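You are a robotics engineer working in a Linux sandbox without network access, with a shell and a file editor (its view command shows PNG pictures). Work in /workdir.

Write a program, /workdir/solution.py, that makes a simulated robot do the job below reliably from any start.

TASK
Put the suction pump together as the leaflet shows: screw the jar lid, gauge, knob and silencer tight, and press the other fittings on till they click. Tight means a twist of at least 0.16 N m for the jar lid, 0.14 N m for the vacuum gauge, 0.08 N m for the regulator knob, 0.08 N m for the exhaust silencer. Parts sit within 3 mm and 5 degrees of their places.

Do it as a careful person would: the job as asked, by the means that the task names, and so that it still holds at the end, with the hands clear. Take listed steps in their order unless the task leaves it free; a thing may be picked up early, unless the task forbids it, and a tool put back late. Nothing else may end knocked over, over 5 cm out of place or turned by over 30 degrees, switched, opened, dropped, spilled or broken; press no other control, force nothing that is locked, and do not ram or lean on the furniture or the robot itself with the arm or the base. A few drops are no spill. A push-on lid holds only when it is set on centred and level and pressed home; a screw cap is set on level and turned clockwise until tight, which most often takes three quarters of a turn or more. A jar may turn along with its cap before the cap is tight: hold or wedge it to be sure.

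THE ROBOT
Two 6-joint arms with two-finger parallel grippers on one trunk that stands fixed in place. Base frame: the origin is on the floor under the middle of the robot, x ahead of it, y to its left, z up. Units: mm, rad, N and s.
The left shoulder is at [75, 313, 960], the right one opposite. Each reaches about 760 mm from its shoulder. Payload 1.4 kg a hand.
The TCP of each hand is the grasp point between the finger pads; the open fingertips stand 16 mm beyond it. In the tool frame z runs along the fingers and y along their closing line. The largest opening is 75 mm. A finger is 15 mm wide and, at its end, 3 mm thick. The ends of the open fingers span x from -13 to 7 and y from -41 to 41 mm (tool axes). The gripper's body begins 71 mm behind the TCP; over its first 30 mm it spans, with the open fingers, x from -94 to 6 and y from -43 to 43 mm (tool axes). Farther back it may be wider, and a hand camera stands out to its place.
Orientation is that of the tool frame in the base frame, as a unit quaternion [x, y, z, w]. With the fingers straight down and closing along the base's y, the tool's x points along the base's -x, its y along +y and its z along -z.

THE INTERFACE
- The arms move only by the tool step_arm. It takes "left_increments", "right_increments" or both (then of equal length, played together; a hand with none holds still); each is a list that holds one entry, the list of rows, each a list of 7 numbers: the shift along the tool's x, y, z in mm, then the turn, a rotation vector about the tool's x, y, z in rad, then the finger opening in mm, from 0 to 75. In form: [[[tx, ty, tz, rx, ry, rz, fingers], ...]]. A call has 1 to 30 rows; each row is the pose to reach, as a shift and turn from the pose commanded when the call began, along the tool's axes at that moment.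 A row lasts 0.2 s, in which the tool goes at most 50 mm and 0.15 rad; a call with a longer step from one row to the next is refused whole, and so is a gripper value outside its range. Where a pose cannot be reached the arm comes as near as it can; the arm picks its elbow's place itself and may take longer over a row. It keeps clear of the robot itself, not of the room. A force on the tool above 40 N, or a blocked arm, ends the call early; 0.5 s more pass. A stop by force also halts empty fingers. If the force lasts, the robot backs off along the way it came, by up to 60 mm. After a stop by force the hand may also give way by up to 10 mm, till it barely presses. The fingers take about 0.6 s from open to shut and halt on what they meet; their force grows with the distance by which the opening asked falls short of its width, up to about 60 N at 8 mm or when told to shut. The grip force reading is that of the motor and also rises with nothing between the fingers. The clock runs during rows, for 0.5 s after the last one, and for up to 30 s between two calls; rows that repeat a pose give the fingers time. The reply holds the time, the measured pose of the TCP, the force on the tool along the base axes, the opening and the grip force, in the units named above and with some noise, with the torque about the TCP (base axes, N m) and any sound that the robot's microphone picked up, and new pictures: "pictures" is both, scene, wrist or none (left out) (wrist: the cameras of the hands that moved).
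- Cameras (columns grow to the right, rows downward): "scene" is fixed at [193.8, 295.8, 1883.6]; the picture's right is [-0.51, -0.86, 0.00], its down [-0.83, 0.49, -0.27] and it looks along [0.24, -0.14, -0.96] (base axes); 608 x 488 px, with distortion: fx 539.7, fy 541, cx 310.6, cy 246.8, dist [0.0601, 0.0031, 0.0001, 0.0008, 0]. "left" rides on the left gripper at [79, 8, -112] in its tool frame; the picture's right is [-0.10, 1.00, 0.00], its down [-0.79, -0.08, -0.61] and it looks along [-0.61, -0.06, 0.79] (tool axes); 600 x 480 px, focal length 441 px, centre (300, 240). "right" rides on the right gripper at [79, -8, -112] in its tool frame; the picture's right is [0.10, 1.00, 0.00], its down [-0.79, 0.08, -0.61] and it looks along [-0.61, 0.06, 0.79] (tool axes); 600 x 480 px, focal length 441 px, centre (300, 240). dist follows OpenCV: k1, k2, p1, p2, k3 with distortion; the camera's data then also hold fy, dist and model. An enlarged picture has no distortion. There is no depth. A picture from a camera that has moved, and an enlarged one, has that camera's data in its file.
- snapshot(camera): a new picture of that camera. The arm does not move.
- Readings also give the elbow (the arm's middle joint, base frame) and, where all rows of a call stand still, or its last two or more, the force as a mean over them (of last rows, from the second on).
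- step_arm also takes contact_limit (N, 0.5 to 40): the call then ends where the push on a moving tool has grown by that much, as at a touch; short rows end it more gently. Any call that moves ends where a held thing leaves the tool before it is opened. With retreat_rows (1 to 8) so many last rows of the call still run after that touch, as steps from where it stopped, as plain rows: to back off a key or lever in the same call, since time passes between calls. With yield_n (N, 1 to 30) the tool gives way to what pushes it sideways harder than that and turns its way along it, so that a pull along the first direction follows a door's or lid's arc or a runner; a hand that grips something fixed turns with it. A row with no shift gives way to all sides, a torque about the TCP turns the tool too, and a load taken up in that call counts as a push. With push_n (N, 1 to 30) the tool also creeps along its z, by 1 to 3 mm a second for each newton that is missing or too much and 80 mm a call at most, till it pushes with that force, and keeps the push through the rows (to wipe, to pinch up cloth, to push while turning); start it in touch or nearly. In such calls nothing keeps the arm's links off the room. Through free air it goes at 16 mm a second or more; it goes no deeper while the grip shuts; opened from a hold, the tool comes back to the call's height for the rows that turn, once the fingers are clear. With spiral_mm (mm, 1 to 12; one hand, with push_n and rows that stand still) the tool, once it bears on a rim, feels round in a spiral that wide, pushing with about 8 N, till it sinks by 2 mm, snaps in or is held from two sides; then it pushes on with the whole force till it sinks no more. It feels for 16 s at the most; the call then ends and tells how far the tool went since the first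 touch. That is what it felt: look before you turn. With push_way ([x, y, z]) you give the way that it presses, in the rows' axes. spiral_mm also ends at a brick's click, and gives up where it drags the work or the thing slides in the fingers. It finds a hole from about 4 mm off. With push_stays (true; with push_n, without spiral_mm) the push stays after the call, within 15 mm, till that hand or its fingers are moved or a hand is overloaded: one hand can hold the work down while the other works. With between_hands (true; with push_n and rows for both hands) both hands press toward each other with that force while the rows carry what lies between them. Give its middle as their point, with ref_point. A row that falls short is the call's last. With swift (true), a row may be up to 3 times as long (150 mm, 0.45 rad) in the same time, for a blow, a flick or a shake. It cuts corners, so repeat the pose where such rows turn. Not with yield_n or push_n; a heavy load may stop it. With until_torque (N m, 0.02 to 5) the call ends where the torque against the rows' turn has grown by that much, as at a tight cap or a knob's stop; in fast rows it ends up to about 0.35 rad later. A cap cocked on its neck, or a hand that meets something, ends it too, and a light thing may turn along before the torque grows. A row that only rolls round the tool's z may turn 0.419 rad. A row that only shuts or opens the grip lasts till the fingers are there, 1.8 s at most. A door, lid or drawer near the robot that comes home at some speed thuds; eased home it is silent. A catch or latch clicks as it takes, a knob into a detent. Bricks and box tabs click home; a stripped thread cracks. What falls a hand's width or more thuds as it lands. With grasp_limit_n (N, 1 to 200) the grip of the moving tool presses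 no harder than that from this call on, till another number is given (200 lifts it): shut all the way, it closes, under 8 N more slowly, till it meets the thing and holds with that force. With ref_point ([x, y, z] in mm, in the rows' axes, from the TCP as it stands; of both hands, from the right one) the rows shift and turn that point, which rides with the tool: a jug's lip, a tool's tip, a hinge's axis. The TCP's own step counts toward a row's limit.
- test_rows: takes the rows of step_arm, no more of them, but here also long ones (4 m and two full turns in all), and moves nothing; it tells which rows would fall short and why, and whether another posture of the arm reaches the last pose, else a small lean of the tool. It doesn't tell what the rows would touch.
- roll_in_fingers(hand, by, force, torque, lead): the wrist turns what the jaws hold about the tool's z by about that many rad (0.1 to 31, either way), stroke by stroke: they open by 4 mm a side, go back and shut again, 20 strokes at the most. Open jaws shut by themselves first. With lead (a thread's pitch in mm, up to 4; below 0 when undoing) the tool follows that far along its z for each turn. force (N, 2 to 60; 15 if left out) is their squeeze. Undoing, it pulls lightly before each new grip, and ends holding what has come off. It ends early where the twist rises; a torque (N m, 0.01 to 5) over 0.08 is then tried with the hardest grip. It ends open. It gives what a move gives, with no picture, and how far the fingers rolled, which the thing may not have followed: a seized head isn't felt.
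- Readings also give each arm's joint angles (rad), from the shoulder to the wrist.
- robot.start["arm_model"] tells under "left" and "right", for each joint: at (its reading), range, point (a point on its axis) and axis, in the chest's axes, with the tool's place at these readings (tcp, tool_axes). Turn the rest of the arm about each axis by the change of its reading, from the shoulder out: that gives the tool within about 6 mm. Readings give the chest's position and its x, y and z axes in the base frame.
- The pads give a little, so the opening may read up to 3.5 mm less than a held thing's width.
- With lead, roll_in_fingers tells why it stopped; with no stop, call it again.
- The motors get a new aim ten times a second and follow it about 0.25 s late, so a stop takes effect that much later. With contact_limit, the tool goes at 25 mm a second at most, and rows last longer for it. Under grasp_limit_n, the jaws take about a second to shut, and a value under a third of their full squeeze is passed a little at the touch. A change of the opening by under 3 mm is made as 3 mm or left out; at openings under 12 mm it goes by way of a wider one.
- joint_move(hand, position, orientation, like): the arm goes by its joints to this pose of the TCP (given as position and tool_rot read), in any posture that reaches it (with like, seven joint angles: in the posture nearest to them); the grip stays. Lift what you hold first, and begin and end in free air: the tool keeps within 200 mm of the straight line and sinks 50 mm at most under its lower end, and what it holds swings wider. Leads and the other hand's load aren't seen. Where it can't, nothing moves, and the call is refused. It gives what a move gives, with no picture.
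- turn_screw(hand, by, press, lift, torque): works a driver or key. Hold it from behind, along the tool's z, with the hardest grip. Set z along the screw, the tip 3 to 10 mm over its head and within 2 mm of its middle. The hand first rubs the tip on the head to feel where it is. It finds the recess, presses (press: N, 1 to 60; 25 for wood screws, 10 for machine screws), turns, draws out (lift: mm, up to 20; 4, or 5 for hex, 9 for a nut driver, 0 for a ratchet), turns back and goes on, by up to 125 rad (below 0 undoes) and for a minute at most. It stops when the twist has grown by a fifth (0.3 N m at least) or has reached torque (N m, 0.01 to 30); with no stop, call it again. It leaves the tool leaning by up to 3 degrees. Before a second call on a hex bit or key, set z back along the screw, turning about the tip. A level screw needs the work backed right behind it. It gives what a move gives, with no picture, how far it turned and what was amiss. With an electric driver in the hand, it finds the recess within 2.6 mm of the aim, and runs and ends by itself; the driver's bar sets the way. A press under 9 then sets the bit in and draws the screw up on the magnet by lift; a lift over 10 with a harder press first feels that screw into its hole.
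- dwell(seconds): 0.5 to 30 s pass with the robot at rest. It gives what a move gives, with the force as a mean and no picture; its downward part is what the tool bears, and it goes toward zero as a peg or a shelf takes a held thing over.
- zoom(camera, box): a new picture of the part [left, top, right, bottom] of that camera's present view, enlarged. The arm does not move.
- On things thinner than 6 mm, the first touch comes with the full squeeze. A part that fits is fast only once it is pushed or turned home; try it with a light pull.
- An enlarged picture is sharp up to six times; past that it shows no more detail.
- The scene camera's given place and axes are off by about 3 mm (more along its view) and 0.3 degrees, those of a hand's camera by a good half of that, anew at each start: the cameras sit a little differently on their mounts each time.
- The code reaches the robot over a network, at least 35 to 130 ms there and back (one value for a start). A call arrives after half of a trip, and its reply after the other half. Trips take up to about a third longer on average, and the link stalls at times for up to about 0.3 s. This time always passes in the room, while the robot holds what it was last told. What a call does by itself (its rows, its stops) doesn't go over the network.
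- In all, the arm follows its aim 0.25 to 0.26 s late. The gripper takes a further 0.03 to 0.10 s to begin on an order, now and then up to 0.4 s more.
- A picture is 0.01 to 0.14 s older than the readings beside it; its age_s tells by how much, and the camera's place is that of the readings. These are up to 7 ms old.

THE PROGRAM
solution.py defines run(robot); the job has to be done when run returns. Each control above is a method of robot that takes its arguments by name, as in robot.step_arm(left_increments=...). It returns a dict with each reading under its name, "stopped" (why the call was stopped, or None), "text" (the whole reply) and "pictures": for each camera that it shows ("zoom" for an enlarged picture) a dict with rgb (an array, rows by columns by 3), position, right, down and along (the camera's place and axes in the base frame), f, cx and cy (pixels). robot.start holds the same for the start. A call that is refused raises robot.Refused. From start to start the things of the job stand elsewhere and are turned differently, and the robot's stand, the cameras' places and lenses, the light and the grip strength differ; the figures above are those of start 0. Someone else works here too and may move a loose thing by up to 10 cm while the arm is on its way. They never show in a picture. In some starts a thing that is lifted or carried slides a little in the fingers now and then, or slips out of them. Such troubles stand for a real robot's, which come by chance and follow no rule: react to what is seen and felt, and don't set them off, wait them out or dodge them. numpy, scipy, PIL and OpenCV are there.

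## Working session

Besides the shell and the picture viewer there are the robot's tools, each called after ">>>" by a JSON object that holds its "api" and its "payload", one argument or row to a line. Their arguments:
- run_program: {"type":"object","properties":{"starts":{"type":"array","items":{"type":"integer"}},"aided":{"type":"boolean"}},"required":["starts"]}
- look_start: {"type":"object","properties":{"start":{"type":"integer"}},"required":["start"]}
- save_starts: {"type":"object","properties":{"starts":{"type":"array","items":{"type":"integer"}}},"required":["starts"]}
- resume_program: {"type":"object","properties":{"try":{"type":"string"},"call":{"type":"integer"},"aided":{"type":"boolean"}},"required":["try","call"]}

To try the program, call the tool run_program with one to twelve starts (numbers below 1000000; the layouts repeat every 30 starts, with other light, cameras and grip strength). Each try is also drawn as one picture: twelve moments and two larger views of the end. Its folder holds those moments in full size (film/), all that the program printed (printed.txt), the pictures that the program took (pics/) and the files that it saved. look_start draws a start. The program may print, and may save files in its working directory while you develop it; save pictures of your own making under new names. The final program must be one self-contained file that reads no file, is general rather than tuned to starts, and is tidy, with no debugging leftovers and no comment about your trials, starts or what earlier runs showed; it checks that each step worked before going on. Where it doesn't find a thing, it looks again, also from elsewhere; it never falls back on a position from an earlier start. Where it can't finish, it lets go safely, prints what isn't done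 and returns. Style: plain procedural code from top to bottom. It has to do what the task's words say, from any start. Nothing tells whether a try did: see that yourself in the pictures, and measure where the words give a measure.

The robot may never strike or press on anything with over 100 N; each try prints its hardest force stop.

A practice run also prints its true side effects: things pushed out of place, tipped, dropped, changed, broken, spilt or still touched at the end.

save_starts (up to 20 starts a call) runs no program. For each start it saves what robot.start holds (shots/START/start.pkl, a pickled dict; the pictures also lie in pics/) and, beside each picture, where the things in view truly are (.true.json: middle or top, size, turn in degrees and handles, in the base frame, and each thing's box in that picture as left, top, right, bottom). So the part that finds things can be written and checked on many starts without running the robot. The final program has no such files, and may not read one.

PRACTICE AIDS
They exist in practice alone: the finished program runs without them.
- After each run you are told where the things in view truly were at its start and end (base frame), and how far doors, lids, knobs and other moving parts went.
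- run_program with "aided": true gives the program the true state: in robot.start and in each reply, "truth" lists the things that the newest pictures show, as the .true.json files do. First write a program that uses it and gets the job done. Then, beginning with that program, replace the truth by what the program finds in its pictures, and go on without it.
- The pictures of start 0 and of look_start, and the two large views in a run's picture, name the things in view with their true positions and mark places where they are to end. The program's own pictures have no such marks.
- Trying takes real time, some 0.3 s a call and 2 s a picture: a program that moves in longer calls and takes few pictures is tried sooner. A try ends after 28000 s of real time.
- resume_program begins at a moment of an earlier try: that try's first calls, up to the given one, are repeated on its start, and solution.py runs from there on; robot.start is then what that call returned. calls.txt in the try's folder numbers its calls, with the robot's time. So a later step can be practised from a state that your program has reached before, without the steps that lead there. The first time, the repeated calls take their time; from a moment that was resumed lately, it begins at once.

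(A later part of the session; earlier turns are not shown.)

```bash
cd /workdir && cat src/g_hands.py
```

```text
# ---------------------------------------------------------------- looking closely

IN_HAND = (1, 0.3, 1, 0.006, 0.008, 0.006)
SLID = (8, 0.5, 8, 0.03, 0.3, 0.03)
OFFERED = (5, 5, 5, 0.02, 0.02, 0.02)
UNTOUCHED = (3.5, 3.5, 0.3, 0.004, 0.004, 0.06)
SEATED = (1, 1, 3, 0.02, 0.02, 0.05)
TURNING = (0.7, 0.7, 0.7, 0.005, 0.005, 0.2)


def anchors():
    """The things whose places are sure, with how far each may still be off."""
    return {**dict.fromkeys(LANDMARKS, SETTLED), **dict.fromkeys(world["fitted"], FIXED)}


def refit(name, view):
    """Fits a held part to a view where it was, or as having slid or swung in the fingers if that is clearly better."""
    was, pivot = pose_of(name), pose_of(parent_of(name)) @ pose(None, PAD)
    near = best_of(name, [was], [view], IN_HAND, MEDIUM)
    trials = [(max(near + 0.08, KINDS[name]["proof"] - 0.05), world["things"][name])]
    for angle in [0] if name == "ball" else np.linspace(-0.6, 0.6, 7):
        share = best_of(name, [pivot @ pose(rot_y(angle)) @ inverse(pivot) @ was], [view], SLID, WIDE)
        slip = difference(pose_of(name) @ inverse(was) @ pivot, pivot)
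        trials.append((share - length(slip * (0.006, 0.006, 0.006, 0.45, 0.45, 0.45)), world["things"][name]))
    world["things"][name] = max(trials, key=lambda trial: trial[0])[1]


def doubt(name):
    """Calls for a search for a thing that doesn't show, unless one has just borne its place out."""
    place = middle_of(name)
    if length(world["doubted"].get(name, 0) - place) > 8:
        world["doubted"][name] = world["lost"][name] = place
        raise Setback(f"the {name} doesn't show where it was")


def look(hand):
    """Takes a picture, and corrects by it the pose of the arm and of what it holds."""
    view = snap(hand)
    if held_by(hand):
        refit(held_by(hand), view)
    pump = pose_of("pump")
    support = fit([view], anchors(), SCATTERED)
    shares, counts = np.array([support[name] for name in ["pump"] + world["fitted"]]).T
    if counts.sum() > 100 and shares @ counts < 0.2 * counts.sum():
        put("pump", pump)
        doubt("pump")
    arms[hand]["error"] = view["error"]
    return view


def look_round(place, distances=(260, 380)):
    """Pictures of whatever is at a place from several sides, by the hand that is busy or else the nearer one."""
    hand, views = min(HANDS, key=lambda each: 0 if held_by(each) else length(shoulder(each) - place)), []
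    column = np.array([[(*place[:2], floor_height(place) + height, 5)] for height in range(30, 220, 10)])
    point = column[np.argmax(clearance(column) > 0), 0, :3]
    clear_away(OTHER[hand])
    for _ in range(4):
        look_from_elsewhere(hand, point, views, None if held_by(hand) else 75, distances)
    return views


def settle(views, moved):
    """Fits views to the pump and the trays, finding anew any that has moved. Returns whether the pump shows well."""
    for name, (share, count) in fit(copies(views), dict.fromkeys(LANDMARKS, FIXED)).items():
        if name == moved or (count > 100 and share < 0.7 * KINDS[name]["proof"]):
            poses = [T for T in guesses(name, views)[:3]
                     if name == "pump" or length(difference(T, pose_of(name)) * (1, 1, 1, 0, 0, 100)) < 150]
            best_of(name, [pose_of(name)] + poses, views, STANDING, WIDEST)
    share, count = fit(views, anchors())["pump"]
    return share * count > KINDS["pump"]["proof"] * max(count, 300)


def find_again(name, views):
    """Searches views for a lost part, first at its seat. Returns whether it was found."""
    work, seat = JOBS[name], seat_poses(name)[0]
    put(name, seat)
    near = best_views(views, middle_of(name), 4)
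    poses = [shifted(seat, work[height] * UP) for height in ("rest", "entry")]
    if len(near) > 1 and best_of(name, poses, near, TUMBLED, WIDE[1:]) > KINDS[name]["proof"] + 0.08:
        if name == "gasket" and length(offset_of(name) * (1, 1, 0.4)) < 4:
            put(name, seat)
            pass_to(name, work["on"])
        if length(offset_of(name)[:2]) < 15:
            return True
    find_fallen(name, views)
    return name in world["things"]


def turns_up(name, views):
    pump_shows = settle(views, name)
    return find_again(name, views) if name in PARTS else pump_shows


def search(name):
    """Looks for a thing round its last place and then all over the table, each time also round a likely spot."""
    if name in PARTS:
        world["things"].pop(name, None)
    views, world["unseen top"] = [], TABLE_Z + (100 if name in PARTS else 190)
    try:
        for where in ("last place", "likely spot", "everywhere", "likely spot"):
            if where == "everywhere":
                for hand in HANDS:
                    clear_away(OTHER[hand])
                    views += scan(hand)
            elif name in world["lost"]:
                views += look_round(world["lost"].pop(name))
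            else:
                continue
            if views and turns_up(name, views):
                return
    finally:
        world["unseen top"] = TABLE_Z - 60


# ---------------------------------------------------------------- fine moves

LANDING = np.array([0.002, 0.004, 0.004, 0.003, 0.003, 0.003])


def trim(hand, goal, point, weights):
    """Brings the tool nearer to a goal pose with as few joints as will do, while friction holds the others."""
    arm, offset, stuck = arms[hand], pose(None, apply(inverse(goal), point)), np.zeros(6)
    weights = np.array(weights)
    for _ in range(4):
        here, before = tool_pose(arm), arm["q"]
        miss = weights * difference(goal @ offset, here @ offset)
        effects = weights[:, None] * jacobian(hand, true_joints(hand), offset[:3, 3])
        options = [(miss @ miss - 0.6, None)]
        for count in (1, 2, 3, 4):
            for joints in map(list, combinations(range(6), count)):
                step = np.zeros(6)
                step[joints] = np.linalg.lstsq(effects[:, joints], miss, rcond=None)[0]
                scatter = ((effects * LANDING)[:, joints] ** 2).sum() / 2
                options.append((((effects @ step - miss) ** 2).sum() + scatter, step))
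        step = min(options, key=lambda option: option[0])[1]
        if step is None:
            return
        lead = np.sign(step) * (1 + 0.25 * np.maximum(stuck * np.sign(step), 0))
        drive(hand, [holding(hand, before + step, lead)] * 2)
        stuck += np.sign(step) * (np.abs(arm["q"] - before) < 0.4 * np.abs(step))


def bear(hand, force):
    """Makes the arm, where it is, push down with a force."""
    arm = arms[hand]
    arm["push"] = -force * UP
    goal = holding(hand, arm["q"])
    drive(hand, np.vstack([np.linspace(arm["command"], goal, 4)[1:], goal]))


def clear_away(hand):
    if length(true_joints(hand) - PARKED) > 0.3:
        travel(hand, PARKED, rest=0)


# ---------------------------------------------------------------- taking and letting go


def roomy_opening(T, name, width, slack):
    """The widest useful opening at which the fingers keep clear of other things."""
    openings = np.minimum(width + np.linspace(slack, 10, 4), 75)
    balls = np.array([carried(T, hand_balls(opening)) for opening in openings])
    gaps = clearance(balls + (0, 0, 9, 0), [name], 5) + clearance(balls, [name], 0)
    return float(openings[np.argmax(gaps + openings / 12)])


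def approach(hand, name, index):
    """Brings the open hand to just short of a grasp, and looks."""
    goal, place = pose_of(name) @ grasps_of(name)[index], JOBS[name]["holds"][index[0]]
    slack = 14 if parent_of(name) in HANDS else place["slack"]
    travel(hand, joints_at(hand, backed(goal)), roomy_opening(goal, name, place["width"], slack))
    return look(hand)


def take(hand, name, index):
    """Closes a hand, which has approached a part, on it; a little farther back if the fingers catch more than that."""
    arm, grasp, place = arms[hand], grasps_of(name)[index], JOBS[name]["holds"][index[0]]
    goal, wide = pose_of(name) @ grasp, arm["grip"]
    goal = backed(goal, np.clip(-0.5 - clearance(carried(goal, hand_balls(wide)), [name]), 0, SHALLOWER))
    glide(hand, [backed(goal, 30), goal])
    if length(difference(goal, tool_pose(arm))[:3]) > 12:
        raise Setback("something is in the hand's way")
    for back in (0, 2, 4):
        if back:
            set_grip(hand, wide)
        trim(hand, backed(goal, back), apply(goal, PAD), (0.6, 0.6, 1.2 if name == "ball" else 0.6, 20, 20, 20))
        held = inverse(tool_pose(arm)) @ pose_of(name)
        set_grip(hand, 0, JOBS[name]["squeeze"])
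        if arm["opening"] < place["width"] + 2.4:
            break
    if not -5 < arm["opening"] - place["width"] < 2.4:
        raise Setback(f"the fingers closed to {arm['opening']:.0f} mm, which isn't its width")
    centre = apply(held, place["frame"][:3, 3])
    squared = pose(swing(held[:3, :3] @ grasp[:3, 1], np.array([0, 1.0, 0])), centre * (1, 0, 1))
    put(name, squared @ shifted(held, -centre), hand)
    arm["hold"] = place


def withdraw(hand):
    """Backs the hand off, or lifts it if it holds something, as far as it gains room by that."""
    T = tool_pose(arms[hand])
    ways = np.array([shifted(T, way * UP) if held_by(hand) else backed(T, way) for way in (60, 50, 40, 30, 15)])
    ways = ways[joint_room(hand, joints_at(hand, ways)) > -0.02]
    if len(ways):
        glide(hand, [ways[np.rint(arm_clearance(hand, joints_at(hand, ways)) / 4).argmax()]], 16, rest=2)


def let_go(hand, name, slack=20):
    set_grip(hand, roomy_opening(tool_pose(arms[hand]), name, arms[hand]["opening"] + 2, slack))
    withdraw(hand)


def offset_of(name):
    """Where a part is in relation to its seat."""
    return pose_of(name)[:3, 3] - seat_poses(name)[0][:3, 3]


def leave_on_seat(hand, name, T):
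    """Lets go of a part that is in its seat, turned about as pose T is."""
    seat = min(seat_poses(name), key=lambda seat: length(difference(seat, T)[3:]))
    put(name, shifted(seat, -46 * UP if name == "ball" else 0))
    pass_to(name, JOBS[name]["on"])
    world["lost"].pop(name, None)
    let_go(hand, name)


def lift(hand, height):
    """Lifts a held part by a height, and clear of its seat if it is in there; one that holds fast there is left."""
    name, T = held_by(hand), tool_pose(arms[hand])
    seated = length(offset_of(name)[:2]) < 15
    height = max(height, seated * (JOBS[name]["entry"] + 16 - offset_of(name)[2]))
    glide(hand, [shifted(T, height * UP)], rest=2)
    if seated and tool_pose(arms[hand])[2, 3] - T[2, 3] < 0.4 * height:
        bear(hand, 0)
        leave_on_seat(hand, name, pose_of(name))
        raise Setback("it holds fast in its seat")


def tray_comes_along(hand, name, T):
    """Whether a picture shows that a tray has risen with the part that was lifted from pose T."""
    tray = min(TRAYS, key=lambda tray: length(middle_of(tray) - T[:3, 3]))
    view, resting = snap(hand), pose_of(tray)
    stayed = best_of(tray, [resting], [view], OFFERED, MEDIUM)
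    risen = best_of(tray, [pose_of(name) @ inverse(T) @ resting], [view], OFFERED, MEDIUM)
    put(tray, resting)
    return risen > stayed


def check_place(name, view):
    """Corrects a loose part's pose by a view: by a little, or by more if that is clearly better."""
    was, place = pose_of(name), middle_of(name)
    far, T = best_of(name, [was], [view], RESTING, WIDE[1:]), pose_of(name)
    near = best_of(name, [was], [view], UNTOUCHED, SCATTERED)
    if max(near, far) < 0.7 * KINDS[name]["proof"]:
        put(name, was)
        doubt(name)
    elif far > near + 0.06:
        put(name, T)
    if length(middle_of(name) - place) > 8 + 2 * min(world["shifts"], 5):
        world["shifts"] += 1
        raise Setback("it has shifted")
    world["shifts"] = 0
    world["doubted"].pop(name, None)


def pick(name):
    """Picks a loose part up, after a last look at it."""
    hand, index, world["change"] = choose_grasp(name)
    clear_away(OTHER[hand])
    check_place(name, approach(hand, name, index))
    take(hand, name, index)
    T = pose_of(name)
    lift(hand, 45)
    if pose_of(name)[2, 3] - T[2, 3] < 38 and tray_comes_along(hand, name, T):
        glide(hand, [T @ grasp_on(name)], 8)
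        put(name, T)
        let_go(hand, name)
        raise Setback("it has jammed in its tray")


def bring(hand, name, T):
    """Carries a part to pose T and looks at it there; what doesn't show in the fingers as it should is laid aside."""
    travel(hand, joints_at(hand, T @ grasp_on(name)))
    share, count = fit([look(hand)], {name: FIXED}, (1,), steady=True)[name]
    if count > 20 and share < 0.06:
        lay_aside(hand, name)
        lose(name)
        raise Setback("it doesn't show in the fingers")


def check_offer(name, view):
    """Corrects the pose of a part that is held out by the other hand's view: as having swivelled, if that is clear."""
    was, pivot = pose_of(name), pose(None, arms[parent_of(name)]["hold"]["frame"][:3, 3])
    swivelled = was @ pivot @ pose(rot_z(np.array([-0.25, 0.25]))) @ inverse(pivot)
    share, noted = best_of(name, swivelled, [view], OFFERED, WIDE), world["things"][name]
    if share > best_of(name, [was], [view], OFFERED, WIDE) + 0.07:
        world["things"][name] = noted


def hand_over(hand, name, index, T):
    """Holds a part out at pose T, where the other hand takes it with a grasp."""
    bring(hand, name, T)
    view = approach(OTHER[hand], name, index)
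    held = dict(world["things"][name])
    check_offer(name, view)
    try:
        take(OTHER[hand], name, index)
    except Setback:
        world["things"][name] = held
        raise
    let_go(hand, name, 10)


def set_down(hand, name, T):
    """Sets a held part down at pose T."""
    travel(hand, joints_at(hand, shifted(T, 35 * UP) @ grasp_on(name)))
    look(hand)
    goal = T @ grasp_on(name)
    glide(hand, [shifted(goal, 8 * UP)], rest=0)
    glide(hand, [shifted(goal, -2 * UP)], 4)
    put(name, resting_pose(name, T[:3, :3], middle_of(name)))
    let_go(hand, name)


def change_grasp(hand, name):
    """Passes a part that can't be fitted as it is held to the other hand, or stands it where it can be taken anew."""
    for seats, way in product(seat_choices(name), sorted(CHANGES, key=lambda way: way != world["change"])):
        plan = plan_change(way, hand, name, grasp_on(name), arms[hand]["hold"]["width"], seats)
        if plan:
            world["change"] = None
            index, T = plan
            return set_down(hand, name, T) if index is None else hand_over(hand, name, index, T)
    lay_aside(hand, name)


def lay_aside(hand, name):
    """Lays a held part on a free place: so that it rests there, or else with the hand coming straight down."""
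    grasp = grasp_on(name)
    for R in ways_to_rest(name, grasp) + [DOWN @ grasp[:3, :3].T]:
        T = plan_setting_down(hand, name, grasp, arms[hand]["opening"], R)
        if T is not None:
            return set_down(hand, name, T)
    raise Setback("there is no free place for it")


def tow_pump(hand, index, way):
    """Pulls the pump a little nearer by one of its sockets or studs."""
    clear_away(OTHER[hand])
    approach(hand, "pump", index)
    T = pose_of("pump")
    take(hand, "pump", index)
    put("pump", T)
    world["lost"]["pump"] = middle_of("pump")
    begun, hinges, _ = chain(hand, true_joints(hand))
    arms[hand]["push"] = 20 * unit(hinges[3] - begun[:3, 3])
    glide(hand, [shifted(tool_pose(arms[hand]), 1.15 * way)], 3)
    bear(hand, 0)
    put("pump", shifted(T, (forward(hand, true_joints(hand)) - begun)[:3, 3] * (1, 1, 0)))
    let_go(hand, "pump")


# ---------------------------------------------------------------- putting on

TIGHT = 0.3  # The growth of torque (N m) that means a tight thread.
TWIST = 1250  # The squeeze times width (N mm) under which the pads slip at about twice that torque.


def tool_over(name, seat, height, yaw=0.0):
    return shifted(seat_poses(name)[seat], height * UP) @ pose(rot_z(yaw)) @ grasp_on(name)


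def clicked():
    return "snap" in world["heard"]


def lower(hand, name, seat, height, aside, pace):
    """Lets a held part down to a height over its seat, with a little twist to and fro if a sliding fit sticks."""
    glide(hand, [shifted(tool_over(name, seat, height), aside)], pace)
    if JOBS[name]["way"] == "set" and offset_of(name)[2] > height + 8:
        glide(hand, [shifted(tool_over(name, seat, height, yaw), aside) for yaw in (0.07, -0.07, 0)], 5)


def lead_in(hand, name, seat, aside):
    """Holds a part just over its seat, looks, and lets it down gently. Returns whether it went in."""
    way, entry, rest = (JOBS[name][key] for key in ("way", "entry", "rest"))
    glide(hand, [tool_over(name, seat, entry + 16), tool_over(name, seat, entry + 5)], rest=2)
    look(hand)
    keyed = KINDS[name]["period"] and way != "screw"
    goal = shifted(tool_over(name, seat, entry + 5), aside)
    trim(hand, goal, pose_of(name)[:3, 3], (1.3, 1.3, 0.2, 35, 35, 55 if keyed else 1))
    if way == "set":
        lower(hand, name, seat, entry - 16, aside, 4)
        if offset_of(name)[2] > entry - 5:
            return False
    lower(hand, name, seat, rest - 4, aside, 7 if way == "set" else 4)
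    return length(offset_of(name)[:2]) < 8 and offset_of(name)[2] < max(entry + 1, rest + 2)


def push_down(hand, forces, done):
    """Pushes down harder and harder, until that is done or the arm no longer bears up."""
    for force in np.unique(np.minimum(forces, hardest_push(hand, true_joints(hand)))):
        bear(hand, force)
        if done() or not 0.5 * force - 5 < arms[hand]["force"][2] < 33:
            break
    bear(hand, 0)


def press_home(hand, name):
    """Pushes a held part down till it clicks or is at the bottom of its seat. Returns whether it went home."""
    if JOBS[name]["way"] == "set":
        push_down(hand, (11, 19, 28), lambda: offset_of(name)[2] < 1)
        return abs(offset_of(name)[2]) < 4
    if not clicked():
        set_grip(hand, 0)
        push_down(hand, (7, 14, 20, 25, 30, 34, 38), clicked)
    return clicked()


def press_again(name):
    """Takes a new grasp on a part that sticks on its seat and presses it home. Returns the hand that did so."""
    hand, index = plan_pressing(name)
    seat = pose_of(name)
    clear_away(OTHER[hand])
    best_of(name, [shifted(seat, 4 * UP)], [approach(hand, name, index)], SEATED, MEDIUM)
    take(hand, name, index)
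    try:
        press_home(hand, name)
    finally:
        leave_on_seat(hand, name, seat)
    return hand


def tamp(name):
    """Presses a ring that lies on its seat home with the tips of half-open fingers. Returns the hand that did so."""
    hand, grasp = plan_tamping(name, 36)
    clear_away(OTHER[hand])
    travel(hand, joints_at(hand, shifted(pose_of(name) @ grasp, 26 * UP)), 36)
    look(hand)
    T = pose_of(name) @ grasp
    trim(hand, shifted(T, 22 * UP), apply(T, PAD), (0.8, 0.8, 0.2, 10, 10, 1))
    glide(hand, [shifted(T, 3 * UP)], 4)
    for force in (12, 20, 28, 0):
        bear(hand, min(force, hardest_push(hand, true_joints(hand))))
    withdraw(hand)
    return hand


def turn(hand, name, T, angles, pace, rest=0, **options):
    """Takes the tool round a seat, by angles counted clockwise from pose T. Returns whether torque stopped it."""
    centre = pose(None, seat_poses(name)[0][:3, 3])
    poses = centre @ pose(rot_z(-angles)) @ inverse(centre) @ T
    return drive(hand, commands_along(hand, joints_at(hand, poses), pace, rest), **options)


def grip_anew(hand, name):
    """Opens the fingers so that a part in its seat can right itself, and closes them again."""
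    T = pose_of(name)
    set_grip(hand, min(arms[hand]["opening"] + 8, 75))
    set_grip(hand, 0, JOBS[name]["squeeze"])
    put(name, pose(swing(T[:3, 2], UP) @ T[:3, :3], T[:3, 3]))
    pass_to(name, hand)


def start_thread(hand, name, seat):
    """Turns a part on to its thread under a light push. Returns whether it then withstands a light pull."""
    arm, T = arms[hand], shifted(tool_over(name, seat, 0), offset_of(name))
    costs = pose_costs(hand, seat_poses(name) @ grasp_on(name), arm["opening"], [name], 2)
    arm["push"] = -4 * UP
    turn(hand, name, T, np.linspace(0.05, STEP * np.clip(stroke_lengths(costs)[seat], 1, 3), 8), 25, until_torque=TIGHT)
    arm["push"] = 0 * UP
    if JOBS[name]["on"] == "pump":
        T = tool_pose(arm)
        glide(hand, [shifted(T, 9 * UP)], 5)
        if tool_pose(arm)[2, 3] - T[2, 3] > 5:
            return False
    bear(hand, 0)
    return True


def insert(hand, name, seat):
    """Lets a part into its seat and presses it home or starts its thread; if that fails, again a little to the side."""
    way = JOBS[name]["way"]
    for k in range(5):
        aside = rot_z(2.4 * k) @ (np.sqrt(max(k - 1, 0)), 0, 0)
        if lead_in(hand, name, seat, aside) or clicked():
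            if way == "screw" and k > 0 and offset_of(name)[2] < JOBS[name]["rest"] + 2:
                grip_anew(hand, name)
            if name == "wand" and offset_of(name)[2] < 9:
                return trim(hand, tool_over(name, seat, 2), pose_of(name)[:3, 3], (1, 1, 0.5, 50, 50, 1))
            if way == "lay" or (start_thread(hand, name, seat) if way == "screw" else press_home(hand, name)):
                return
        if way == "screw" or k == 4:
            lift(hand, 22)
    world["change"] = "hand over"
    raise Setback("it doesn't go in")


def put_on(hand, name, seat):
    """Brings a held part to its seat, puts it in and lets go. One that has clicked or dropped in counts as put on."""
    work = JOBS[name]
    bring(hand, name, shifted(seat_poses(name)[seat], (work["entry"] + 22) * UP))
    world["heard"] = ""
    try:
        insert(hand, name, seat)
    except Setback:
        if not clicked() and (held_by(hand) or work["way"] in ("screw", "press")):
            raise
    leave_on_seat(hand, name, seat_poses(name)[seat])


def swivel(name, angle):
    """Turns a part that swivels on its seat clockwise by an angle."""
    hand, (place, lean, side), _ = plan_strokes(name)
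    clear_away(OTHER[hand])
    approach(hand, name, (place, lean, side - 1))
    T = pose_of(name) @ grasps_of(name)[place, lean, side - 1]
    glide(hand, [backed(T, 30), T])
    trim(hand, T, apply(T, PAD), (0.8, 0.8, 0.4, 20, 20, 20))
    set_grip(hand, 0, JOBS[name]["squeeze"])
    turn(hand, name, tool_pose(arms[hand]), np.array([angle]), 8, rest=2)
    let_go(hand, name)


def tighten(name):
    """Screws a started part down stroke by stroke, until two strokes running end at the torque of a tight thread."""
    hand, index, angle = plan_strokes(name)
    arm, width = arms[hand], JOBS[name]["holds"][0]["width"]
    clear_away(OTHER[hand])
    approach(hand, name, index)
    T, wide, stops = shifted(pose_of(name), 2.5 * UP) @ grasps_of(name)[index], min(width + 18, 75), 0
    glide(hand, [backed(T, 30), T])
    for _ in range(int(9 * 2 * np.pi / angle)):
        set_grip(hand, 0, TWIST / width)
        if abs(arm["opening"] - width) > 5:
            lose(name)
            raise Setback("it has come off its thread")
        stopped = turn(hand, name, T, np.linspace(0.05, angle, 30), 25 if stops else 42, until_torque=TIGHT)
        stops = stops + 1 if stopped else 0
        if stops == 2:
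            let_go(hand, name)
            return hand
        set_grip(hand, wide)
        reached = angle / 2 - wrapped(heading(tool_pose(arm) @ inverse(T)) + angle / 2)
        turn(hand, name, T, np.linspace(reached, 0, 30), 70, rest=1, swift=True)
    lose(name)
    raise Setback("it doesn't get tight")
```

```bash
cd /workdir && cat src/h_main.py src/e_survey.py
```

```text
# ---------------------------------------------------------------- the job


def check_ball(hand):
    """Looks down the cage for the red of the ball, also from farther away in case the hand shades it."""
    mouth, here = seat_poses("ball")[0][:3, 3], arms[hand]["q"]
    for distances in ((180, 280), (280, 380), (180, 320)):
        goal = viewpoint(hand, mouth, distances, lambda q, sight: sight[:, 2] + 0.01 * np.linalg.norm(q - here, axis=1))
        if goal is not None:
            travel(hand, goal)
            view = look(hand)
            uv = pixels_of(view, mouth + np.vstack([circle(r, 16) for r in (3, 6, 8)]))
            if (sample(colour_features(view["image"])[..., 0], uv) > 0.12).mean() > 0.15:
                return True
    return False


def shows_on_seat(name, views):
    """Whether views show a part on its seat, and all the way down if neither a click nor a tight thread has told so."""
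    noted, seat = dict(world["things"][name]), pose_of(name)
    share = best_of(name, [seat], views, SEATED, MEDIUM)
    miss = difference(pose_of(name), seat)
    world["things"][name] = noted
    if JOBS[name]["way"] == "screw" or clicked():
        return share > 0.17
    return share > 0.22 and length(miss[:3]) < 3 and length(miss[3:]) < 0.06


def inspect(name):
    """Pictures of a part on its seat from several sides; of the lid and the elbow they also tell how it is turned."""
    views = look_round(middle_of(name), (200, 320))
    settle(views, None)
    if name == "lid":
        best_of(name, seat_poses(name), views, TURNING, NARROW)
        best_of(name, pose_of(name) @ pose(rot_z(np.array([-0.15, 0, 0.15]))), views, TURNING, NARROW * 4)
    if name == "elbow":
        best_of(name, seat_poses(name), views, TURNING, MEDIUM)
    if name in ("lid", "elbow"):
        put(name, pose(rot_z(heading(world["things"][name]["pose"])), JOBS[name]["at"]), JOBS[name]["on"])
    return views


def check_seat(hand, name):
    """Looks at a part that has been put on, from several sides if one won't do. Returns whether it sits well."""
    at_a_glance = name not in ("lid", "elbow", "wand") and shows_on_seat(name, [look(hand)])
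    return at_a_glance or shows_on_seat(name, inspect(name))


def finish(name, hand):
    """Tightens, presses, tamps or swivels a part that is on its seat if it needs that, and checks it."""
    if JOBS[name]["way"] == "screw":
        hand = tighten(name)
    if JOBS[name]["way"] == "press" and not clicked():
        hand = press_again(name)
    if name == "gasket":
        hand = tamp(name)
    if not (check_ball(hand) if name == "ball" else check_seat(hand, name)):
        lose(name)
        raise Setback("it isn't on its seat")
    askew = heading(world["things"][name]["pose"])
    if name == "elbow" and abs(askew) > 0.035:
        swivel(name, askew)
    else:
        world["fitted"].append(name)


def recover():
    """Brings both hands back into free air after a setback."""
    for hand in sorted(HANDS, key=lambda each: held_by(each) is not None):
        arm, name = arms[hand], held_by(hand)
        if arm["push"].any():
            bear(hand, 0)
        if not name and arm["grip"] < arm["opening"] - 3:
            set_grip(hand, min(arm["opening"] + 14, 75))
        if name and length(offset_of(name)) < JOBS[name]["entry"] + 10:
            lift(hand, 22)
        if arm_clearance(hand, true_joints(hand)) < 12:
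            withdraw(hand)


def advance(name):
    """Takes a part one step further: finds it, picks it up, changes the grasp on it, puts it on or finishes it."""
    holder = parent_of(name)
    if "pump" in world["lost"]:
        search("pump")
    elif name not in world["things"] or name in world["lost"]:
        search(name)
    elif holder is None:
        pick(name)
    elif holder in HANDS:
        clear_away(OTHER[holder])
        seat = None if world["change"] else best_seat(holder, name)
        if seat is None:
            change_grasp(holder, name)
        else:
            put_on(holder, name, seat)
    else:
        finish(name, min(HANDS, key=lambda hand: length(pose_of(hand)[:3, 3] - middle_of(name))))


def rest_hands():
    """Lays aside what the hands still hold, and takes them clear of the work."""
    for hand in HANDS * 3:
        if held_by(hand):
            attempt("making room", clear_away, OTHER[hand])
            if not attempt("laying aside", lay_aside, hand, held_by(hand)):
                attempt("backing off", recover)
    for hand in HANDS:
        attempt("parking", clear_away, hand)


def assemble(name):
    """Works at a part until it is fitted, can't be found or has had its share of attempts."""
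    searches, world["doubted"] = 0, {}
    for _ in range(24):
        searches = 0 if name in world["things"] else searches + 1
        if name in world["fitted"] or searches > 2:
            return
        if not attempt(name, advance, name):
            attempt("backing off", recover)
            if name == "elbow":
                attempt("lid", inspect, "lid")
    rest_hands()


def run(robot):
    begin(robot)
    if attempt("looking round", survey) or attempt("looking round again", survey):
        for _ in range(5):
            plan = None if all_seats_in_reach() else plan_towing()
            if not plan:
                break
            if not attempt("pump", tow_pump, *plan):
                attempt("backing off", recover)
            attempt("pump", search, "pump")
        for names in LEAFLET_STEPS:
            for name in names * 3:
                assemble(name)
            if not set(names) <= set(world["fitted"]):
                break
    rest_hands()
    missing = [name for name in PARTS if name not in world["fitted"]]
    print("Not fitted: " + ", ".join(missing) if missing else "The pump is assembled.")

# ---------------------------------------------------------------- looking round

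# Places of the left hand (x, y, z; yaw, lean and side tilt in degrees) from which its camera scans the table.
SCAN = ((350, 340, 1040, -70, -10, 20), (350, 470, 1040, -50, -10, 20), (350, 530, 1040, -50, -20, 20),
        (500, 450, 1010, -50, -10, 20), (570, 280, 1000, -80, -10, 20), (350, 110, 1030, -100, -20, 20),
        (260, 120, 1000, -30, 0, 0), (330, 200, 1060, -15, 20, 0), (240, 150, 1000, -10, 0, 0),
        (370, 120, 1010, 30, 0, -10), (470, 130, 980, 20, 10, -10), (500, 430, 1010, 70, 10, -10),
        (340, 370, 1040, 110, -10, -10), (450, 450, 1010, 0, 15, 0))
SEARCH_ORDER = ("ball", "gasket", "lid", "knob", "wand", "silencer", "elbow", "pipe", "jar", "holster", "cage", "gauge",
                "filter", "handle")


def scan(hand):
    """Pictures of the table from high up; the right arm mirrors the left one."""
    views = []
    for *place, yaw, lean, side in SCAN:
        R = rot_z(np.radians(yaw)) @ rot_y(-np.radians(lean)) @ rot_x(np.radians(side)) @ DOWN
        travel(hand, joints_for("left", pose(R, place)), 75)
        views.append(snap(hand))
    travel(hand, PARKED, rest=0)
    balance_colours(hand, views)
    return views


def calibrate_roughly(hand, views):
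    """Sets the wrist's offsets so that the trays' colour falls on the same places in all of a hand's views."""
    cells = np.stack(np.meshgrid(np.arange(150, 750, 9), np.arange(-560, 720, 9), [TABLE_Z + 8]), -1).reshape(-1, 3)
    layers = [np.where(likeness(colour_features(view["image"]), TEAL, 0.02) > 0.5, 1, -1) * view["clear"]
              for view in views]

    def discord(offsets):
        arms[hand]["calibration"][3:6] = offsets
        votes = np.array([sample(layer, pixels_of(view, cells)) for view, layer in zip(views, layers)])
        ayes, noes = (votes > 0).sum(0), (votes < 0).sum(0)
        return (ayes * noes).sum() / (ayes * (ayes + noes - 1) + 1e-3).sum() + offsets @ offsets

    discord(minimize(discord, np.zeros(3), method="Nelder-Mead",
                     options={"initial_simplex": 0.06 * np.eye(4, 3) - 0.015, "xatol": 0.002, "fatol": 1}).x)


def find_leaflet(views):
    """Notes where the leaflet stands facing the robot, going by the fine detail of its print."""
    face = np.stack(np.meshgrid(np.linspace(-203, 203, 22), [0], np.linspace(8, 300, 9)), -1)[0]
    face = apply(pose(rot_x(-0.61), (0, -94, TABLE_Z)), face)
    xs, ys = np.arange(300, 1300, 10), np.arange(-600, 800, 10)
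    cells, votes = np.stack(np.meshgrid(xs, ys, face[0, :, 2], indexing="ij"), -1), []
    for view in views:
        shade = np.log(view["image"].mean(2) + 12)
        printed = (np.abs(shade - cv2.GaussianBlur(shade, (0, 0), 2)) > 0.025) & (shade > 3.9)
        layer = np.minimum(2 * cv2.GaussianBlur(printed.astype(np.float32), (0, 0), 6), 1) - 0.5
        votes.append(sample(layer * unclaimed(view, ()), pixels_of(view, cells)))
    votes = (np.sum(votes, 0) - 0.2) / (np.count_nonzero(votes, 0) + 1)
    trials = []
    for yaw in np.radians(np.arange(-120, -59, 3)):
        steps = np.rint(face @ rot_z(yaw).T / 10).astype(int)
        scores = sum(np.roll(votes[..., k], -step[:2], (0, 1)) for column in steps for k, step in enumerate(column))
        i, j = np.unravel_index(scores.argmax(), scores.shape)
        trials.append((scores.max(), pose(rot_z(yaw), (xs[i], ys[j], TABLE_Z))))
    score, T = max(trials, key=lambda trial: trial[0])
    if score > 0:
        put("leaflet", T)
        fit(copies(views), {"leaflet": STANDING}, WIDE, steady=True)


def find_pump(views):
    """Finds the pump and calibrates the arms on it. Returns whether the pictures bear that out."""
    rough = {hand: arms[hand]["calibration"].copy() for hand in HANDS}
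    for T in guesses("pump", views)[:3]:
        put("pump", T)
        if fit(copies(views), {"pump": STANDING}, WIDEST, calibrate=True)["pump"][0] > KINDS["pump"]["proof"]:
            return True
        for hand in HANDS:
            arms[hand]["calibration"] = rough[hand].copy()
    return False


def find_landmarks(views):
    """Finds the pump and the trays, and calibrates the arms on them. Returns whether the pictures bear that out."""
    world["things"].clear()
    trays = guesses("jar tray", views) if find_pump(views) else []
    trays = trays[:1] + [T for T in trays if length(T[:3, 3] - trays[0][:3, 3]) > 250][:1]
    if len(trays) < 2:
        return False
    for name, T in zip(TRAYS, trays):
        best_of(name, [T], views, STANDING, WIDEST[:5])
        best_of(name, [pose_of(name) @ pose(rot_z(yaw)) for yaw in (0, np.pi / 2)], views, STANDING, WIDEST[:5])
    support = fit(views, dict.fromkeys(LANDMARKS, STANDING), WIDE[1:], calibrate=True)
    tell_trays_apart(views)
    return all(support[name][0] > KINDS[name]["proof"] for name in LANDMARKS)


def tell_trays_apart(views):
    """Settles which tray is which, and which way round each lies, by where their sockets show."""
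    places = [world["things"].pop(name)["pose"] for name in TRAYS]
    best = {}
    for k, T in enumerate(places):
        for name in TRAYS:
            trials = []
            for turned in (T, T @ pose(rot_z(np.pi))):
                put(name, turned)
                share, count = fit(copies(best_views(views, T[:3, 3], 8)), {name: FIXED}, (1,), steady=True)[name]
                trials.append(((share - 0.25) * count, turned))
            best[name, k] = max(trials, key=lambda trial: trial[0])
            del world["things"][name]
    order = max(((0, 1), (1, 0)), key=lambda order: sum(best[key][0] for key in zip(TRAYS, order)))
    for name, k in zip(TRAYS, order):
        put(name, best[name, k][1])


def viewpoint(hand, point, distances, cost):
    """The cheapest free posture in which a hand's camera sees a point past the fingers, or None."""
    least, most = (-2, -0.5, -0.6, distances[0]), (2, 0.9, 0.6, distances[1])
    yaw, lean, side, distance = world["random"].uniform(least, most, (1500, 4)).T
    offset = point - shoulder(hand)
    R = rot_z(np.arctan2(offset[1], offset[0]) + yaw) @ rot_y(-lean) @ rot_x(side) @ DOWN
    sight = R @ (-0.4, 0, 0.917)
    q = joints_at(hand, pose(R, point - sight * distance[:, None] - R @ mount(hand)[:3, 3]))
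    usable = np.flatnonzero((joint_room(hand, q) > 0.04) & (sight[:, 2] < -0.4))
    for k in usable[np.argsort(cost(q[usable], sight[usable]))][:80]:
        line = np.c_[point - sight[k] * np.arange(50, distance[k], 10)[:, None]]
        if arm_clearance(hand, q[k]) > 32 and clearance(np.c_[line, np.zeros(len(line))]) > 8:
            return q[k]
    return None


def look_from_elsewhere(hand, point, views, opening, distances=(200, 380)):
    """Adds a picture of a point, taken in a posture unlike those of the views so far."""
    earlier = np.array([view["q"] for view in views if view["hand"] == hand] + [PARKED])

    def cost(q, sight):
        novelty = np.linalg.norm((q[:, None] - earlier) * (1, 1, 1, 2, 1.5, 0.5), axis=2).min(1)
        return 0.3 * np.linalg.norm(q - arms[hand]["q"], axis=1) - novelty

    goal = viewpoint(hand, point, distances, cost)
    if goal is not None:
        travel(hand, goal, opening)
        views.append(snap(hand))


def survey():
    """Calibrates the arms and finds the pump, the trays, the leaflet and the parts."""
    for hand in HANDS:
        travel(hand, PARKED, rest=0)
    views = []
    for hand in HANDS:
        own = scan(hand)
        calibrate_roughly(hand, own)
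        views += own
    if not find_landmarks(views):
        raise Setback("the pump and the trays were not found")
    world["wall"] = max(pose_of(name)[1, 3] for name in TRAYS) + 290
    find_leaflet(views)
    found = [name for name in SEARCH_ORDER if find(name, views)]
    world["unseen top"] = TABLE_Z - 60
    for hand in HANDS:
        for opening in (50, 25, 0, 75):
            look_from_elsewhere(hand, middle_of("pump") + 45 * UP, views, opening)
        travel(hand, PARKED, rest=0)
    spreads = {**dict.fromkeys(LANDMARKS, STANDING), **dict.fromkeys(found, RESTING)}
    fit(views, spreads, (6, 3, 1.6, 1, 1), calibrate=True)
    for name in SEARCH_ORDER:
        if name not in found:
            find(name, views)
    return views
```

```bash
cd /workdir && cat dev/h.py | head -80; echo ------; cat dev/wrap.py | head -150; ls runs/056_start54 | head -30; cat runs/055_start24/printed.txt
```

```text
"""dev harness: exec all src files into the caller's namespace"""
import glob,pickle,sys,time,os
for _f in sorted(glob.glob('/workdir/src/*.py')): exec(compile(open(_f).read(),_f,'exec'))
np.set_printoptions(precision=2,suppress=True,linewidth=200)
from PIL import Image
LONG={'pump':'pump unit','jar':'collection jar','cage':'float cage','ball':'float ball','gasket':'jar gasket','holster':'wand holster','wand':'suction wand','lid':'jar lid','elbow':'patient elbow','filter':'bacteria filter','pipe':'link pipe','gauge':'vacuum gauge','knob':'regulator knob','silencer':'exhaust silencer','handle':'carrying handle','jar tray':'jar tray','fittings tray':'fittings tray','leaflet':'suction pump leaflet'}
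CN='BARE TEAL CREAM DARK BLUE BRASS WHITE GREY GLASS RED ORANGE YELLOW GREEN PURPLE SKY BRONZE STEEL BLACK CASE SLATE'.split()
def hcat(ims):
    h=max(i.shape[0] for i in ims)
    return np.hstack([np.pad(i,((0,h-i.shape[0]),(0,3),(0,0))) for i in ims])
def vcat(ims):
    h=max(i.shape[1] for i in ims)
    return np.vstack([np.pad(i,((0,3),(0,h-i.shape[1]),(0,0))) for i in ims])
def grid(ims,cols): return vcat([hcat(ims[i:i+cols]) for i in range(0,len(ims),cols)])
def show(im,name='/workdir/v/a.png'): Image.fromarray(im).save(name)
def drawn(view,names=None,scale=1,box=None,fingers=False,spacing=3):
    im=np.clip(255*(np.maximum(view['image'],0)/170)**0.75,0,255).astype(np.uint8)
    o=np.zeros(2)
    if box is not None:
        cx,cy,r=box;o=np.rint([cx-r,cy-r]);r=int(r)
        im=cv2.warpAffine(im,np.array([[1,0,-o[0]],[0,1,-o[1]]],float),(2*r,2*r))
    im=cv2.resize(im,None,fx=scale,fy=scale,interpolation=cv2.INTER_CUBIC)
    C=inverse(camera_pose(view))
    ls=[outline(view,SHAPES[n],C@pose_of(n,view),solids_in(view,[n]),spacing) for n in (world['things'] if names is None else names) if n in world['things']]
    if fingers: ls.append(outline(view,view['fingers'],inverse(mount(view['hand'])),[],4,False))
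    for l in ls:
        for u in ((l['uv']-o+0.5)*scale).astype(int):
            if 0<=u[0]<im.shape[1]-1 and 0<=u[1]<im.shape[0]-1:
                im[u[1],u[0]]=(255,0,255)
                if scale>1.9: im[u[1]:u[1]+2,u[0]:u[0]+2]=(255,0,255)
    return im
def crop(view,name,size=300,names=None,pad=1.15):
    P=apply(inverse(camera_pose(view))@pose_of(name,view),SHAPES[name]['middle']);u=project(view,P);r=int(np.clip(pad*SHAPES[name]['radius']*view['f']/max(P[2],30),25,300))
    return drawn(view,[name] if names is None else names,size/2/r,(u[0],u[1],r))
def truth_pose(t,name):
    R=rot_z(np.radians(t['yaw']));p=np.array(t['centre'])-R@SHAPES[name]['middle'];p[2]=t['foot_top_z'][0]
    return pose(R,p)
def blank():
    world.clear();world['things']={};world['wall']=900
    for h in HANDS: arms[h]=dict(hand=h,calibration=np.zeros(len(CALIBRATION_SPREAD)),gain=np.ones(3,np.float32),error=np.zeros(6),lag=np.zeros(6),levers=np.zeros(6),q=np.array([-.7,-.15,1.9,1.4,1.57,0]),opening=75)
def load009(st):
    truth,out=pickle.load(open(f'/workdir/runs/009_start{st}/z.pkl','rb'))
    blank();views=[]
    for h,T,r in out:
        q=np.delete(r[h+'_joint angles'],2);a=arms[h]
        a['lag']=np.clip(a['lag']+(q-a['q'])/.003,-1,1);a['q']=q;a['levers']=weight_levers(h,q);a['opening']=r[h+'_opening']
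        views.append(make_view(h,r['pictures'][h]))
    for h in HANDS: balance_colours(h,[v for v in views if v['hand']==h])
    return truth,views
def load011(st):
    truth,out=pickle.load(open(f'/workdir/runs/011_start{st}/z.pkl','rb'))
    blank();views=[]
    for h,T,r,n,z in out:
        q=np.delete(r[h+'_joint angles'],2);a=arms[h]
        a['lag']=np.clip(a['lag']+(q-a['q'])/.003,-1,1);a['q']=q;a['levers']=weight_levers(h,q);a['opening']=r[h+'_opening']
        views.append(make_view(h,r['pictures'][h]));views[-1].update(target=n,zoom=z,opening=a['opening'],cam={k:v for k,v in r['pictures'][h].items() if k!='rgb'})
    for h in HANDS: balance_colours(h,[v for v in views if v['hand']==h])
    return truth,views
def report(views):
    for h in HANDS:
        c=arms[h]['calibration'];k=np.array([1,1,1,1e3,1e3,1e3])
        print('   ',(c[OFFSET]*1e3).round(),(c[PLAY]*1e3).round(1),(c[MOUNT]*k).round(1),(c[ROOT]*k).round()[:5],(c[SAG][1:5]*1e3).round(),'err',(np.std([v['error'] for v in views if v['hand']==h],0)*1e3).round(1))
def zoomed(v):
    z=v['zoom'];s=z['f']/v['f'];c=np.array([z['cx'],z['cy']])-.5;h,w=z['rgb'].shape[:2]
    M=np.array([[s,0,c[0]-s*v['c'][0]],[0,s,c[1]-s*v['c'][1]]])
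    return {**v,'f':z['f'],'c':c,'error':v['error'].copy(),'image':cv2.GaussianBlur(z['rgb'].astype(np.float32),(0,0),0.7)*arms[v['hand']]['gain'],'clear':cv2.warpAffine(v['clear'].astype(np.uint8),M,(w,h))>0}

def loadcal(st,tag='cal'):
    truth,views=load011(st) if st in (0,2,6,10) else load009(st)
    w,a,errs=pickle.load(open(f'/workdir/dev/{tag}{st}.pkl','rb'));world.update(w);arms.update(a)
    for v,e in zip(views,errs): v['error']=e
    return truth,views
def savecal(st,views,tag='cal'): pickle.dump((world,arms,[v['error'] for v in views]),open(f'/workdir/dev/{tag}{st}.pkl','wb'))
STARTS=(0,2,6,10,1,3,4,5,7,8,9,11,13,15,18)
ORDER=('ball','gasket','lid','knob','wand','silencer','elbow','pipe','jar','holster','cage','filter','gauge','handle')
def versus(truth,n):
    t=truth[LONG[n]];tray='jar tray' if t['centre'][1]>100 else 'fittings tray';G=truth_pose(truth[tray],tray)@inverse(pose_of(tray))
    T=G@pose_of(n);d=apply(T,SHAPES[n]['middle'])-t['centre']
    return d,np.degrees(tilt(T))-t.get('tilt',0),np.degrees(wrapped(heading(T)-np.radians(t['yaw']),KINDS[n]['period'])) if KINDS[n]['period'] else 0
def loadraw(st):
------
"""dev wrapper: exec after h.py. Proxy logs all calls; checkpoints; diagnostics."""
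import json,copy,traceback
class Proxy:
    def __init__(s,robot): s.r=robot;s.start=robot.start;s.Refused=robot.Refused;s.n=0;s.log={};s.t=robot.start.get('t',0);s.real=0;s.last=robot.start;s.truth={t['name']:t for t in robot.start.get('truth',[])};s.fresh=set()
    def __getattr__(s,name):
        def call(**kw):
            t0=time.time();s.n+=1
            r=getattr(s.r,name)(**kw);s.real+=time.time()-t0;s.t=r.get('t',s.t)
            if 'truth' in r: s.fresh={t['name'] for t in r['truth']}
            for t in r.get('truth',[]): s.truth[t['name']]=t
            s.log[s.n]=(name,kw,dict(r))
            if name=='snapshot':
                p=r['pictures'][kw['camera']];Image.fromarray(p['rgb']).save(f'snap_{s.n}.png',compress_level=1)
                s.log[s.n][2]['pictures']={kw['camera']:{k:v for k,v in p.items() if k!='rgb'}}
            if name!='snapshot':
                s.last=r
                x=[l[:110] for l in r['text'].splitlines() if 'torque grew' not in l and not l.startswith(('left_','right_','head ','chest','t:','stops so far','left joints','right joints'))]
                if x: say('TEXT',*x)
            return r
        return call
def say(*a): print('%4.0f #%d'%(world['robot'].t,world['robot'].n),*a,flush=True)
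def state(): return copy.deepcopy(({k:v for k,v in world.items() if k not in('robot','views')},arms))
def checkpoint():
    R=world['robot'];pickle.dump((state(),R.n,R.truth),open(f'cp_{R.n}.pkl','wb'))
def restore(robot,path):
    (w,a),n,truth=pickle.load(open(path,'rb'));world.update(w);arms.update(a);world.setdefault('wall',pose_of('jar tray')[1,3]+290);world['robot']=robot;robot.n=n;robot.truth={**truth,**robot.truth}
LOOKS={};MOVES=[];NOW=[None]
def off_truth(n):
    tr=world['robot'].truth
    if n is None or LONG[n] not in world['robot'].fresh or n not in world['things']: return ''
    ref=min(LANDMARKS,key=lambda l:length(middle_of(l)-middle_of(n)))
    if LONG[ref] not in tr: return ''
    t=tr[LONG[n]];G=truth_pose(tr[LONG[ref]],ref);G[2,3]=TABLE_Z;T=G@inverse(pose_of(ref))@pose_of(n)
    return 'd%s tilt %.0f/%s'%((apply(T,SHAPES[n]['middle'])-t['centre']).round().astype(int),np.degrees(tilt(T)),t.get('tilt'))
def wrap(name,after=None,before=None):
    f=globals()[name]
    def g(*a,**k):
        x=before(*a,**k) if before else None
        r=f(*a,**k)
        if after: after(r,x,*a,**k)
        return r
    globals()[name]=g
SUP={}
wrap('snap',lambda v,x,h:v.update(n=world['robot'].n,opening=arms[h]['opening']))
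wrap('fit',lambda r,x,*a,**k:SUP.update(r))
def _looked(view,before,hand):
    n=world['robot'].n;m=held_by(hand)
    LOOKS[n]=(slim(view),before,state(),NOW[0],copy.deepcopy(world['robot'].truth))
    say('look',hand[0],'pump %.2f/%d'%SUP['pump'],*(['held %.2f/%d'%SUP[m]] if m else []),off_truth(NOW[0]),'e%d'%(1e3*np.abs(view['error']).max()))
wrap('look',_looked,lambda *a:state())
def _drove(r,x,hand,commands,*_,**o):
    a=arms[hand];MOVES.append(dict(n=world['robot'].n,hand=hand,q0=x[0],c0=x[1],q=a['q'].copy(),c=a['command'].copy(),push=a['push'].copy(),rows=len(commands),by=sys._getframe(2).f_code.co_name))
wrap('drive',_drove,lambda hand,*a,**k:(arms[hand]['q'].copy(),arms[hand]['command'].copy()))
def _miss(hand,goal,point,weights):
    o=pose(None,apply(inverse(goal),point));return difference(goal@o,tool_pose(arms[hand])@o)
wrap('trim',lambda r,x,*a:say('trim',x[0][:3].round(1),'->',_miss(*a)[:3].round(1),'%.1fdeg'%np.degrees(length(_miss(*a)[3:5])),world['robot'].n-x[1]),lambda *a:(_miss(*a),world['robot'].n))
COUNT={}
def _adv(name):
    COUNT.setdefault(name+'t',world['robot'].t);checkpoint()
    assert world['robot'].t-COUNT[name+'t']<900,'abort'
    NOW[0]=name;say('==',name,parent_of(name) if name in world['things'] else 'MISSING')
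wrap('advance',None,_adv)
_assemble=assemble
def assemble(name):
    COUNT.pop(name+'t',None)
    try: _assemble(name)
    except AssertionError:
        print('x: ABORTED')
        rest_hands()
wrap('tow_pump',lambda r,x,*a:say('TEXT towed',a[0],a[1][0],middle_of('pump').round(),world['robot'].truth.get('pump unit',{}).get('centre')),lambda *a:(checkpoint(),NOW.__setitem__(0,'pump')))
wrap('choose_grasp',lambda r,x,n,*a:say('grasp',r[0],r[1][0],round(np.degrees(LEANS[r[1][1]])),r[1][2],r[2]))
wrap('shows_on_seat',lambda r,x,n,v:print('   seat',n,'%.2f'%SUP[n][0],'' if r else 'NO',off_truth(n)))
wrap('plan_strokes',lambda r,x,n:say('strokes',r[0],round(np.degrees(LEANS[r[1][1]])),round(np.degrees(r[2]))))
wrap('take',lambda r,x,h,n,i:say('took',arms[h]['opening'],x),lambda h,n,i:'%.2f/%d '%SUP[n]+off_truth(n))
wrap('lead_in',lambda r,x,h,n,*a:say('lead_in',r,offset_of(n).round(1),'F',arms[h]['force'].round()))
wrap('bear',lambda r,x,h,f,*a:say('bear',int(f),offset_of(NOW[0]).round(1) if held_by(h) else '','%.1fdeg'%np.degrees(tilt(pose_of(NOW[0]))) if held_by(h) else '','F',arms[h]['force'].round()))
wrap('turn',lambda r,x,h,n,T,an,*a,**k:k.get('swift') or say('turn',r,'%.0f/%.0f'%(np.degrees(-heading(tool_pose(arms[h])@inverse(T)))%360,np.degrees(an[-1])),'Mz',world['robot'].last[h+'_moment'][2],'grip',world['robot'].last[h+'_grip_force']))
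BEST=[]
wrap('swivel',None,lambda n,a:say('TEXT swivel %.1f'%np.degrees(a),[world['robot'].truth.get(LONG[m],{}).get('yaw') for m in (n,'lid')]))
wrap('best_of',lambda r,x,n,*a:BEST.append((r,SUP[n][1],middle_of(n)[2])))
wrap('lift',lambda r,x,h,*a:say('lifted %.0f'%(tool_pose(arms[h])[2,3]-x),*a),lambda h,*a:tool_pose(arms[h])[2,3])
wrap('tray_comes_along',lambda r,x,h,n,T:say('TEXT' if r else 'along','ALONG' if r else '',*['%.2f/%d@%.0f'%b for b in BEST[-2:]]))
def _surveyed(r,x):
    tr=world['robot'].truth;pickle.dump(([slim(v) for v in r],state(),tr),open('survey.pkl','wb'))
    say('survey',[n for n in PARTS if n not in world['things']],[(n,np.r_[versus(tr,n)].round().tolist()) for n in PARTS if tr and n in world['things'] and LONG[n] in tr and (length(versus(tr,n)[0])>5 or abs(versus(tr,n)[1])>4 or abs(versus(tr,n)[2])>6)])
wrap('survey',_surveyed)
def _found(r,x,name,views):
    if True:
        R=world['robot'];pickle.dump((name,[slim(v) for v in views],x,R.truth),open(f'find_{R.n}.pkl','wb'))
        t=R.truth.get(LONG[name],{});say('found',r,len(views),off_truth(name),t.get('centre'),t.get('tilt'))
wrap('find_again',_found,lambda *a,**k:state())
def dropping(names):
    """practice only: open the fingers part of the way to the seat"""
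    f=put_on;left=set(names);rng=np.random.default_rng(1)
    def g(hand,name,seat):
        if name not in left: return f(hand,name,seat)
        left.remove(name);a=true_joints(hand);way=np.array([a]+route(hand,joints_at(hand,tool_over(name,seat,JOBS[name]['entry']+22))))
        way=np.vstack([np.linspace(u,v,10) for u,v in zip(way,way[1:])]);way=way[1:2+int(rng.uniform(0.1,0.75)*len(way))]
        drive(hand,commands_along(hand,way,38,0));set_grip(hand,min(arms[hand]['opening']+25,75));lose(name);raise Setback('TEST DROP')
    globals()['put_on']=g
def dump():
    pickle.dump(LOOKS,open('looks.pkl','wb'));pickle.dump((MOVES,world['robot'].log),open('log.pkl','wb'))
_run=run
def dev_run(robot,body=None):
    robot=Proxy(robot);sys.stdout=open('o.txt','w');t0=time.time()
    try: (body or _run)(robot)
    except Exception: print('\n'.join(l for l in traceback.format_exc().splitlines() if l.strip(' ~^') and '<string>' not in l)[-500:])
    say('end; real %.0f in calls %.0f'%(time.time()-t0,robot.real));dump();sys.stdout.flush()
def resume(path,names):
    def body(robot):
        restore(robot,glob.glob('/workdir/runs/%s*/cp_%s.pkl'%tuple(path.split(':')))[0])
        for name in names: assemble(name)
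    return lambda robot:dev_run(robot,body)
run=dev_run
calls.txt
cp_101.pkl
cp_102.pkl
cp_111.pkl
cp_123.pkl
cp_124.pkl
cp_133.pkl
cp_142.pkl
cp_144.pkl
cp_150.pkl
cp_161.pkl
cp_171.pkl
cp_177.pkl
cp_187.pkl
cp_218.pkl
cp_227.pkl
cp_237.pkl
cp_249.pkl
cp_277.pkl
cp_285.pkl
cp_297.pkl
cp_357.pkl
cp_364.pkl
cp_378.pkl
cp_406.pkl
cp_413.pkl
cp_431.pkl
cp_439.pkl
cp_447.pkl
cp_464.pkl
handle: no grasp suits it
The pump is assembled.
```

```bash
cd /workdir && grep -n -i "handle" runs/056_start54/o.txt | cut -c1-200 | head -70
```

```text
266:1170 #546 == handle None
267:handle: no grasp suits it
268:1170 #546 == handle MISSING
270:1195 #555 == handle None
271:handle: no grasp suits it
272:1195 #555 == handle MISSING
274:1220 #563 == handle None
275:handle: no grasp suits it
276:1220 #563 == handle MISSING
278:1247 #571 == handle None
279:handle: no grasp suits it
280:1247 #571 == handle MISSING
282:1274 #579 == handle None
283:handle: no grasp suits it
284:1274 #579 == handle MISSING
286:1300 #587 == handle None
287:handle: no grasp suits it
288:1300 #587 == handle MISSING
290:1328 #595 == handle None
291:handle: no grasp suits it
292:1328 #595 == handle MISSING
294:1353 #603 == handle None
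295:handle: no grasp suits it
296:1353 #603 == handle MISSING
298:1379 #611 == handle None
299:handle: no grasp suits it
300:1379 #611 == handle MISSING
302:1403 #619 == handle None
303:handle: no grasp suits it
304:1403 #619 == handle MISSING
306:1430 #627 == handle None
307:handle: no grasp suits it
308:1430 #627 == handle MISSING
310:1454 #635 == handle None
311:handle: no grasp suits it
312:1454 #635 == handle MISSING
314:1490 #644 == handle None
315:handle: no grasp suits it
316:1490 #644 == handle MISSING
318:1506 #652 == handle None
319:handle: no grasp suits it
320:1506 #652 == handle MISSING
322:1530 #660 == handle None
323:handle: no grasp suits it
324:1530 #660 == handle MISSING
326:1556 #668 == handle None
331:handle: the handle doesn't show where it was
332:1586 #673 == handle None
334:1604 #682 == handle None
340:1626 #688 == handle right
345:1646 #697 == handle left
356:1679 #712 == handle pump
358:   seat handle 0.49  d[ 0  0 -1] tilt 0/0
```

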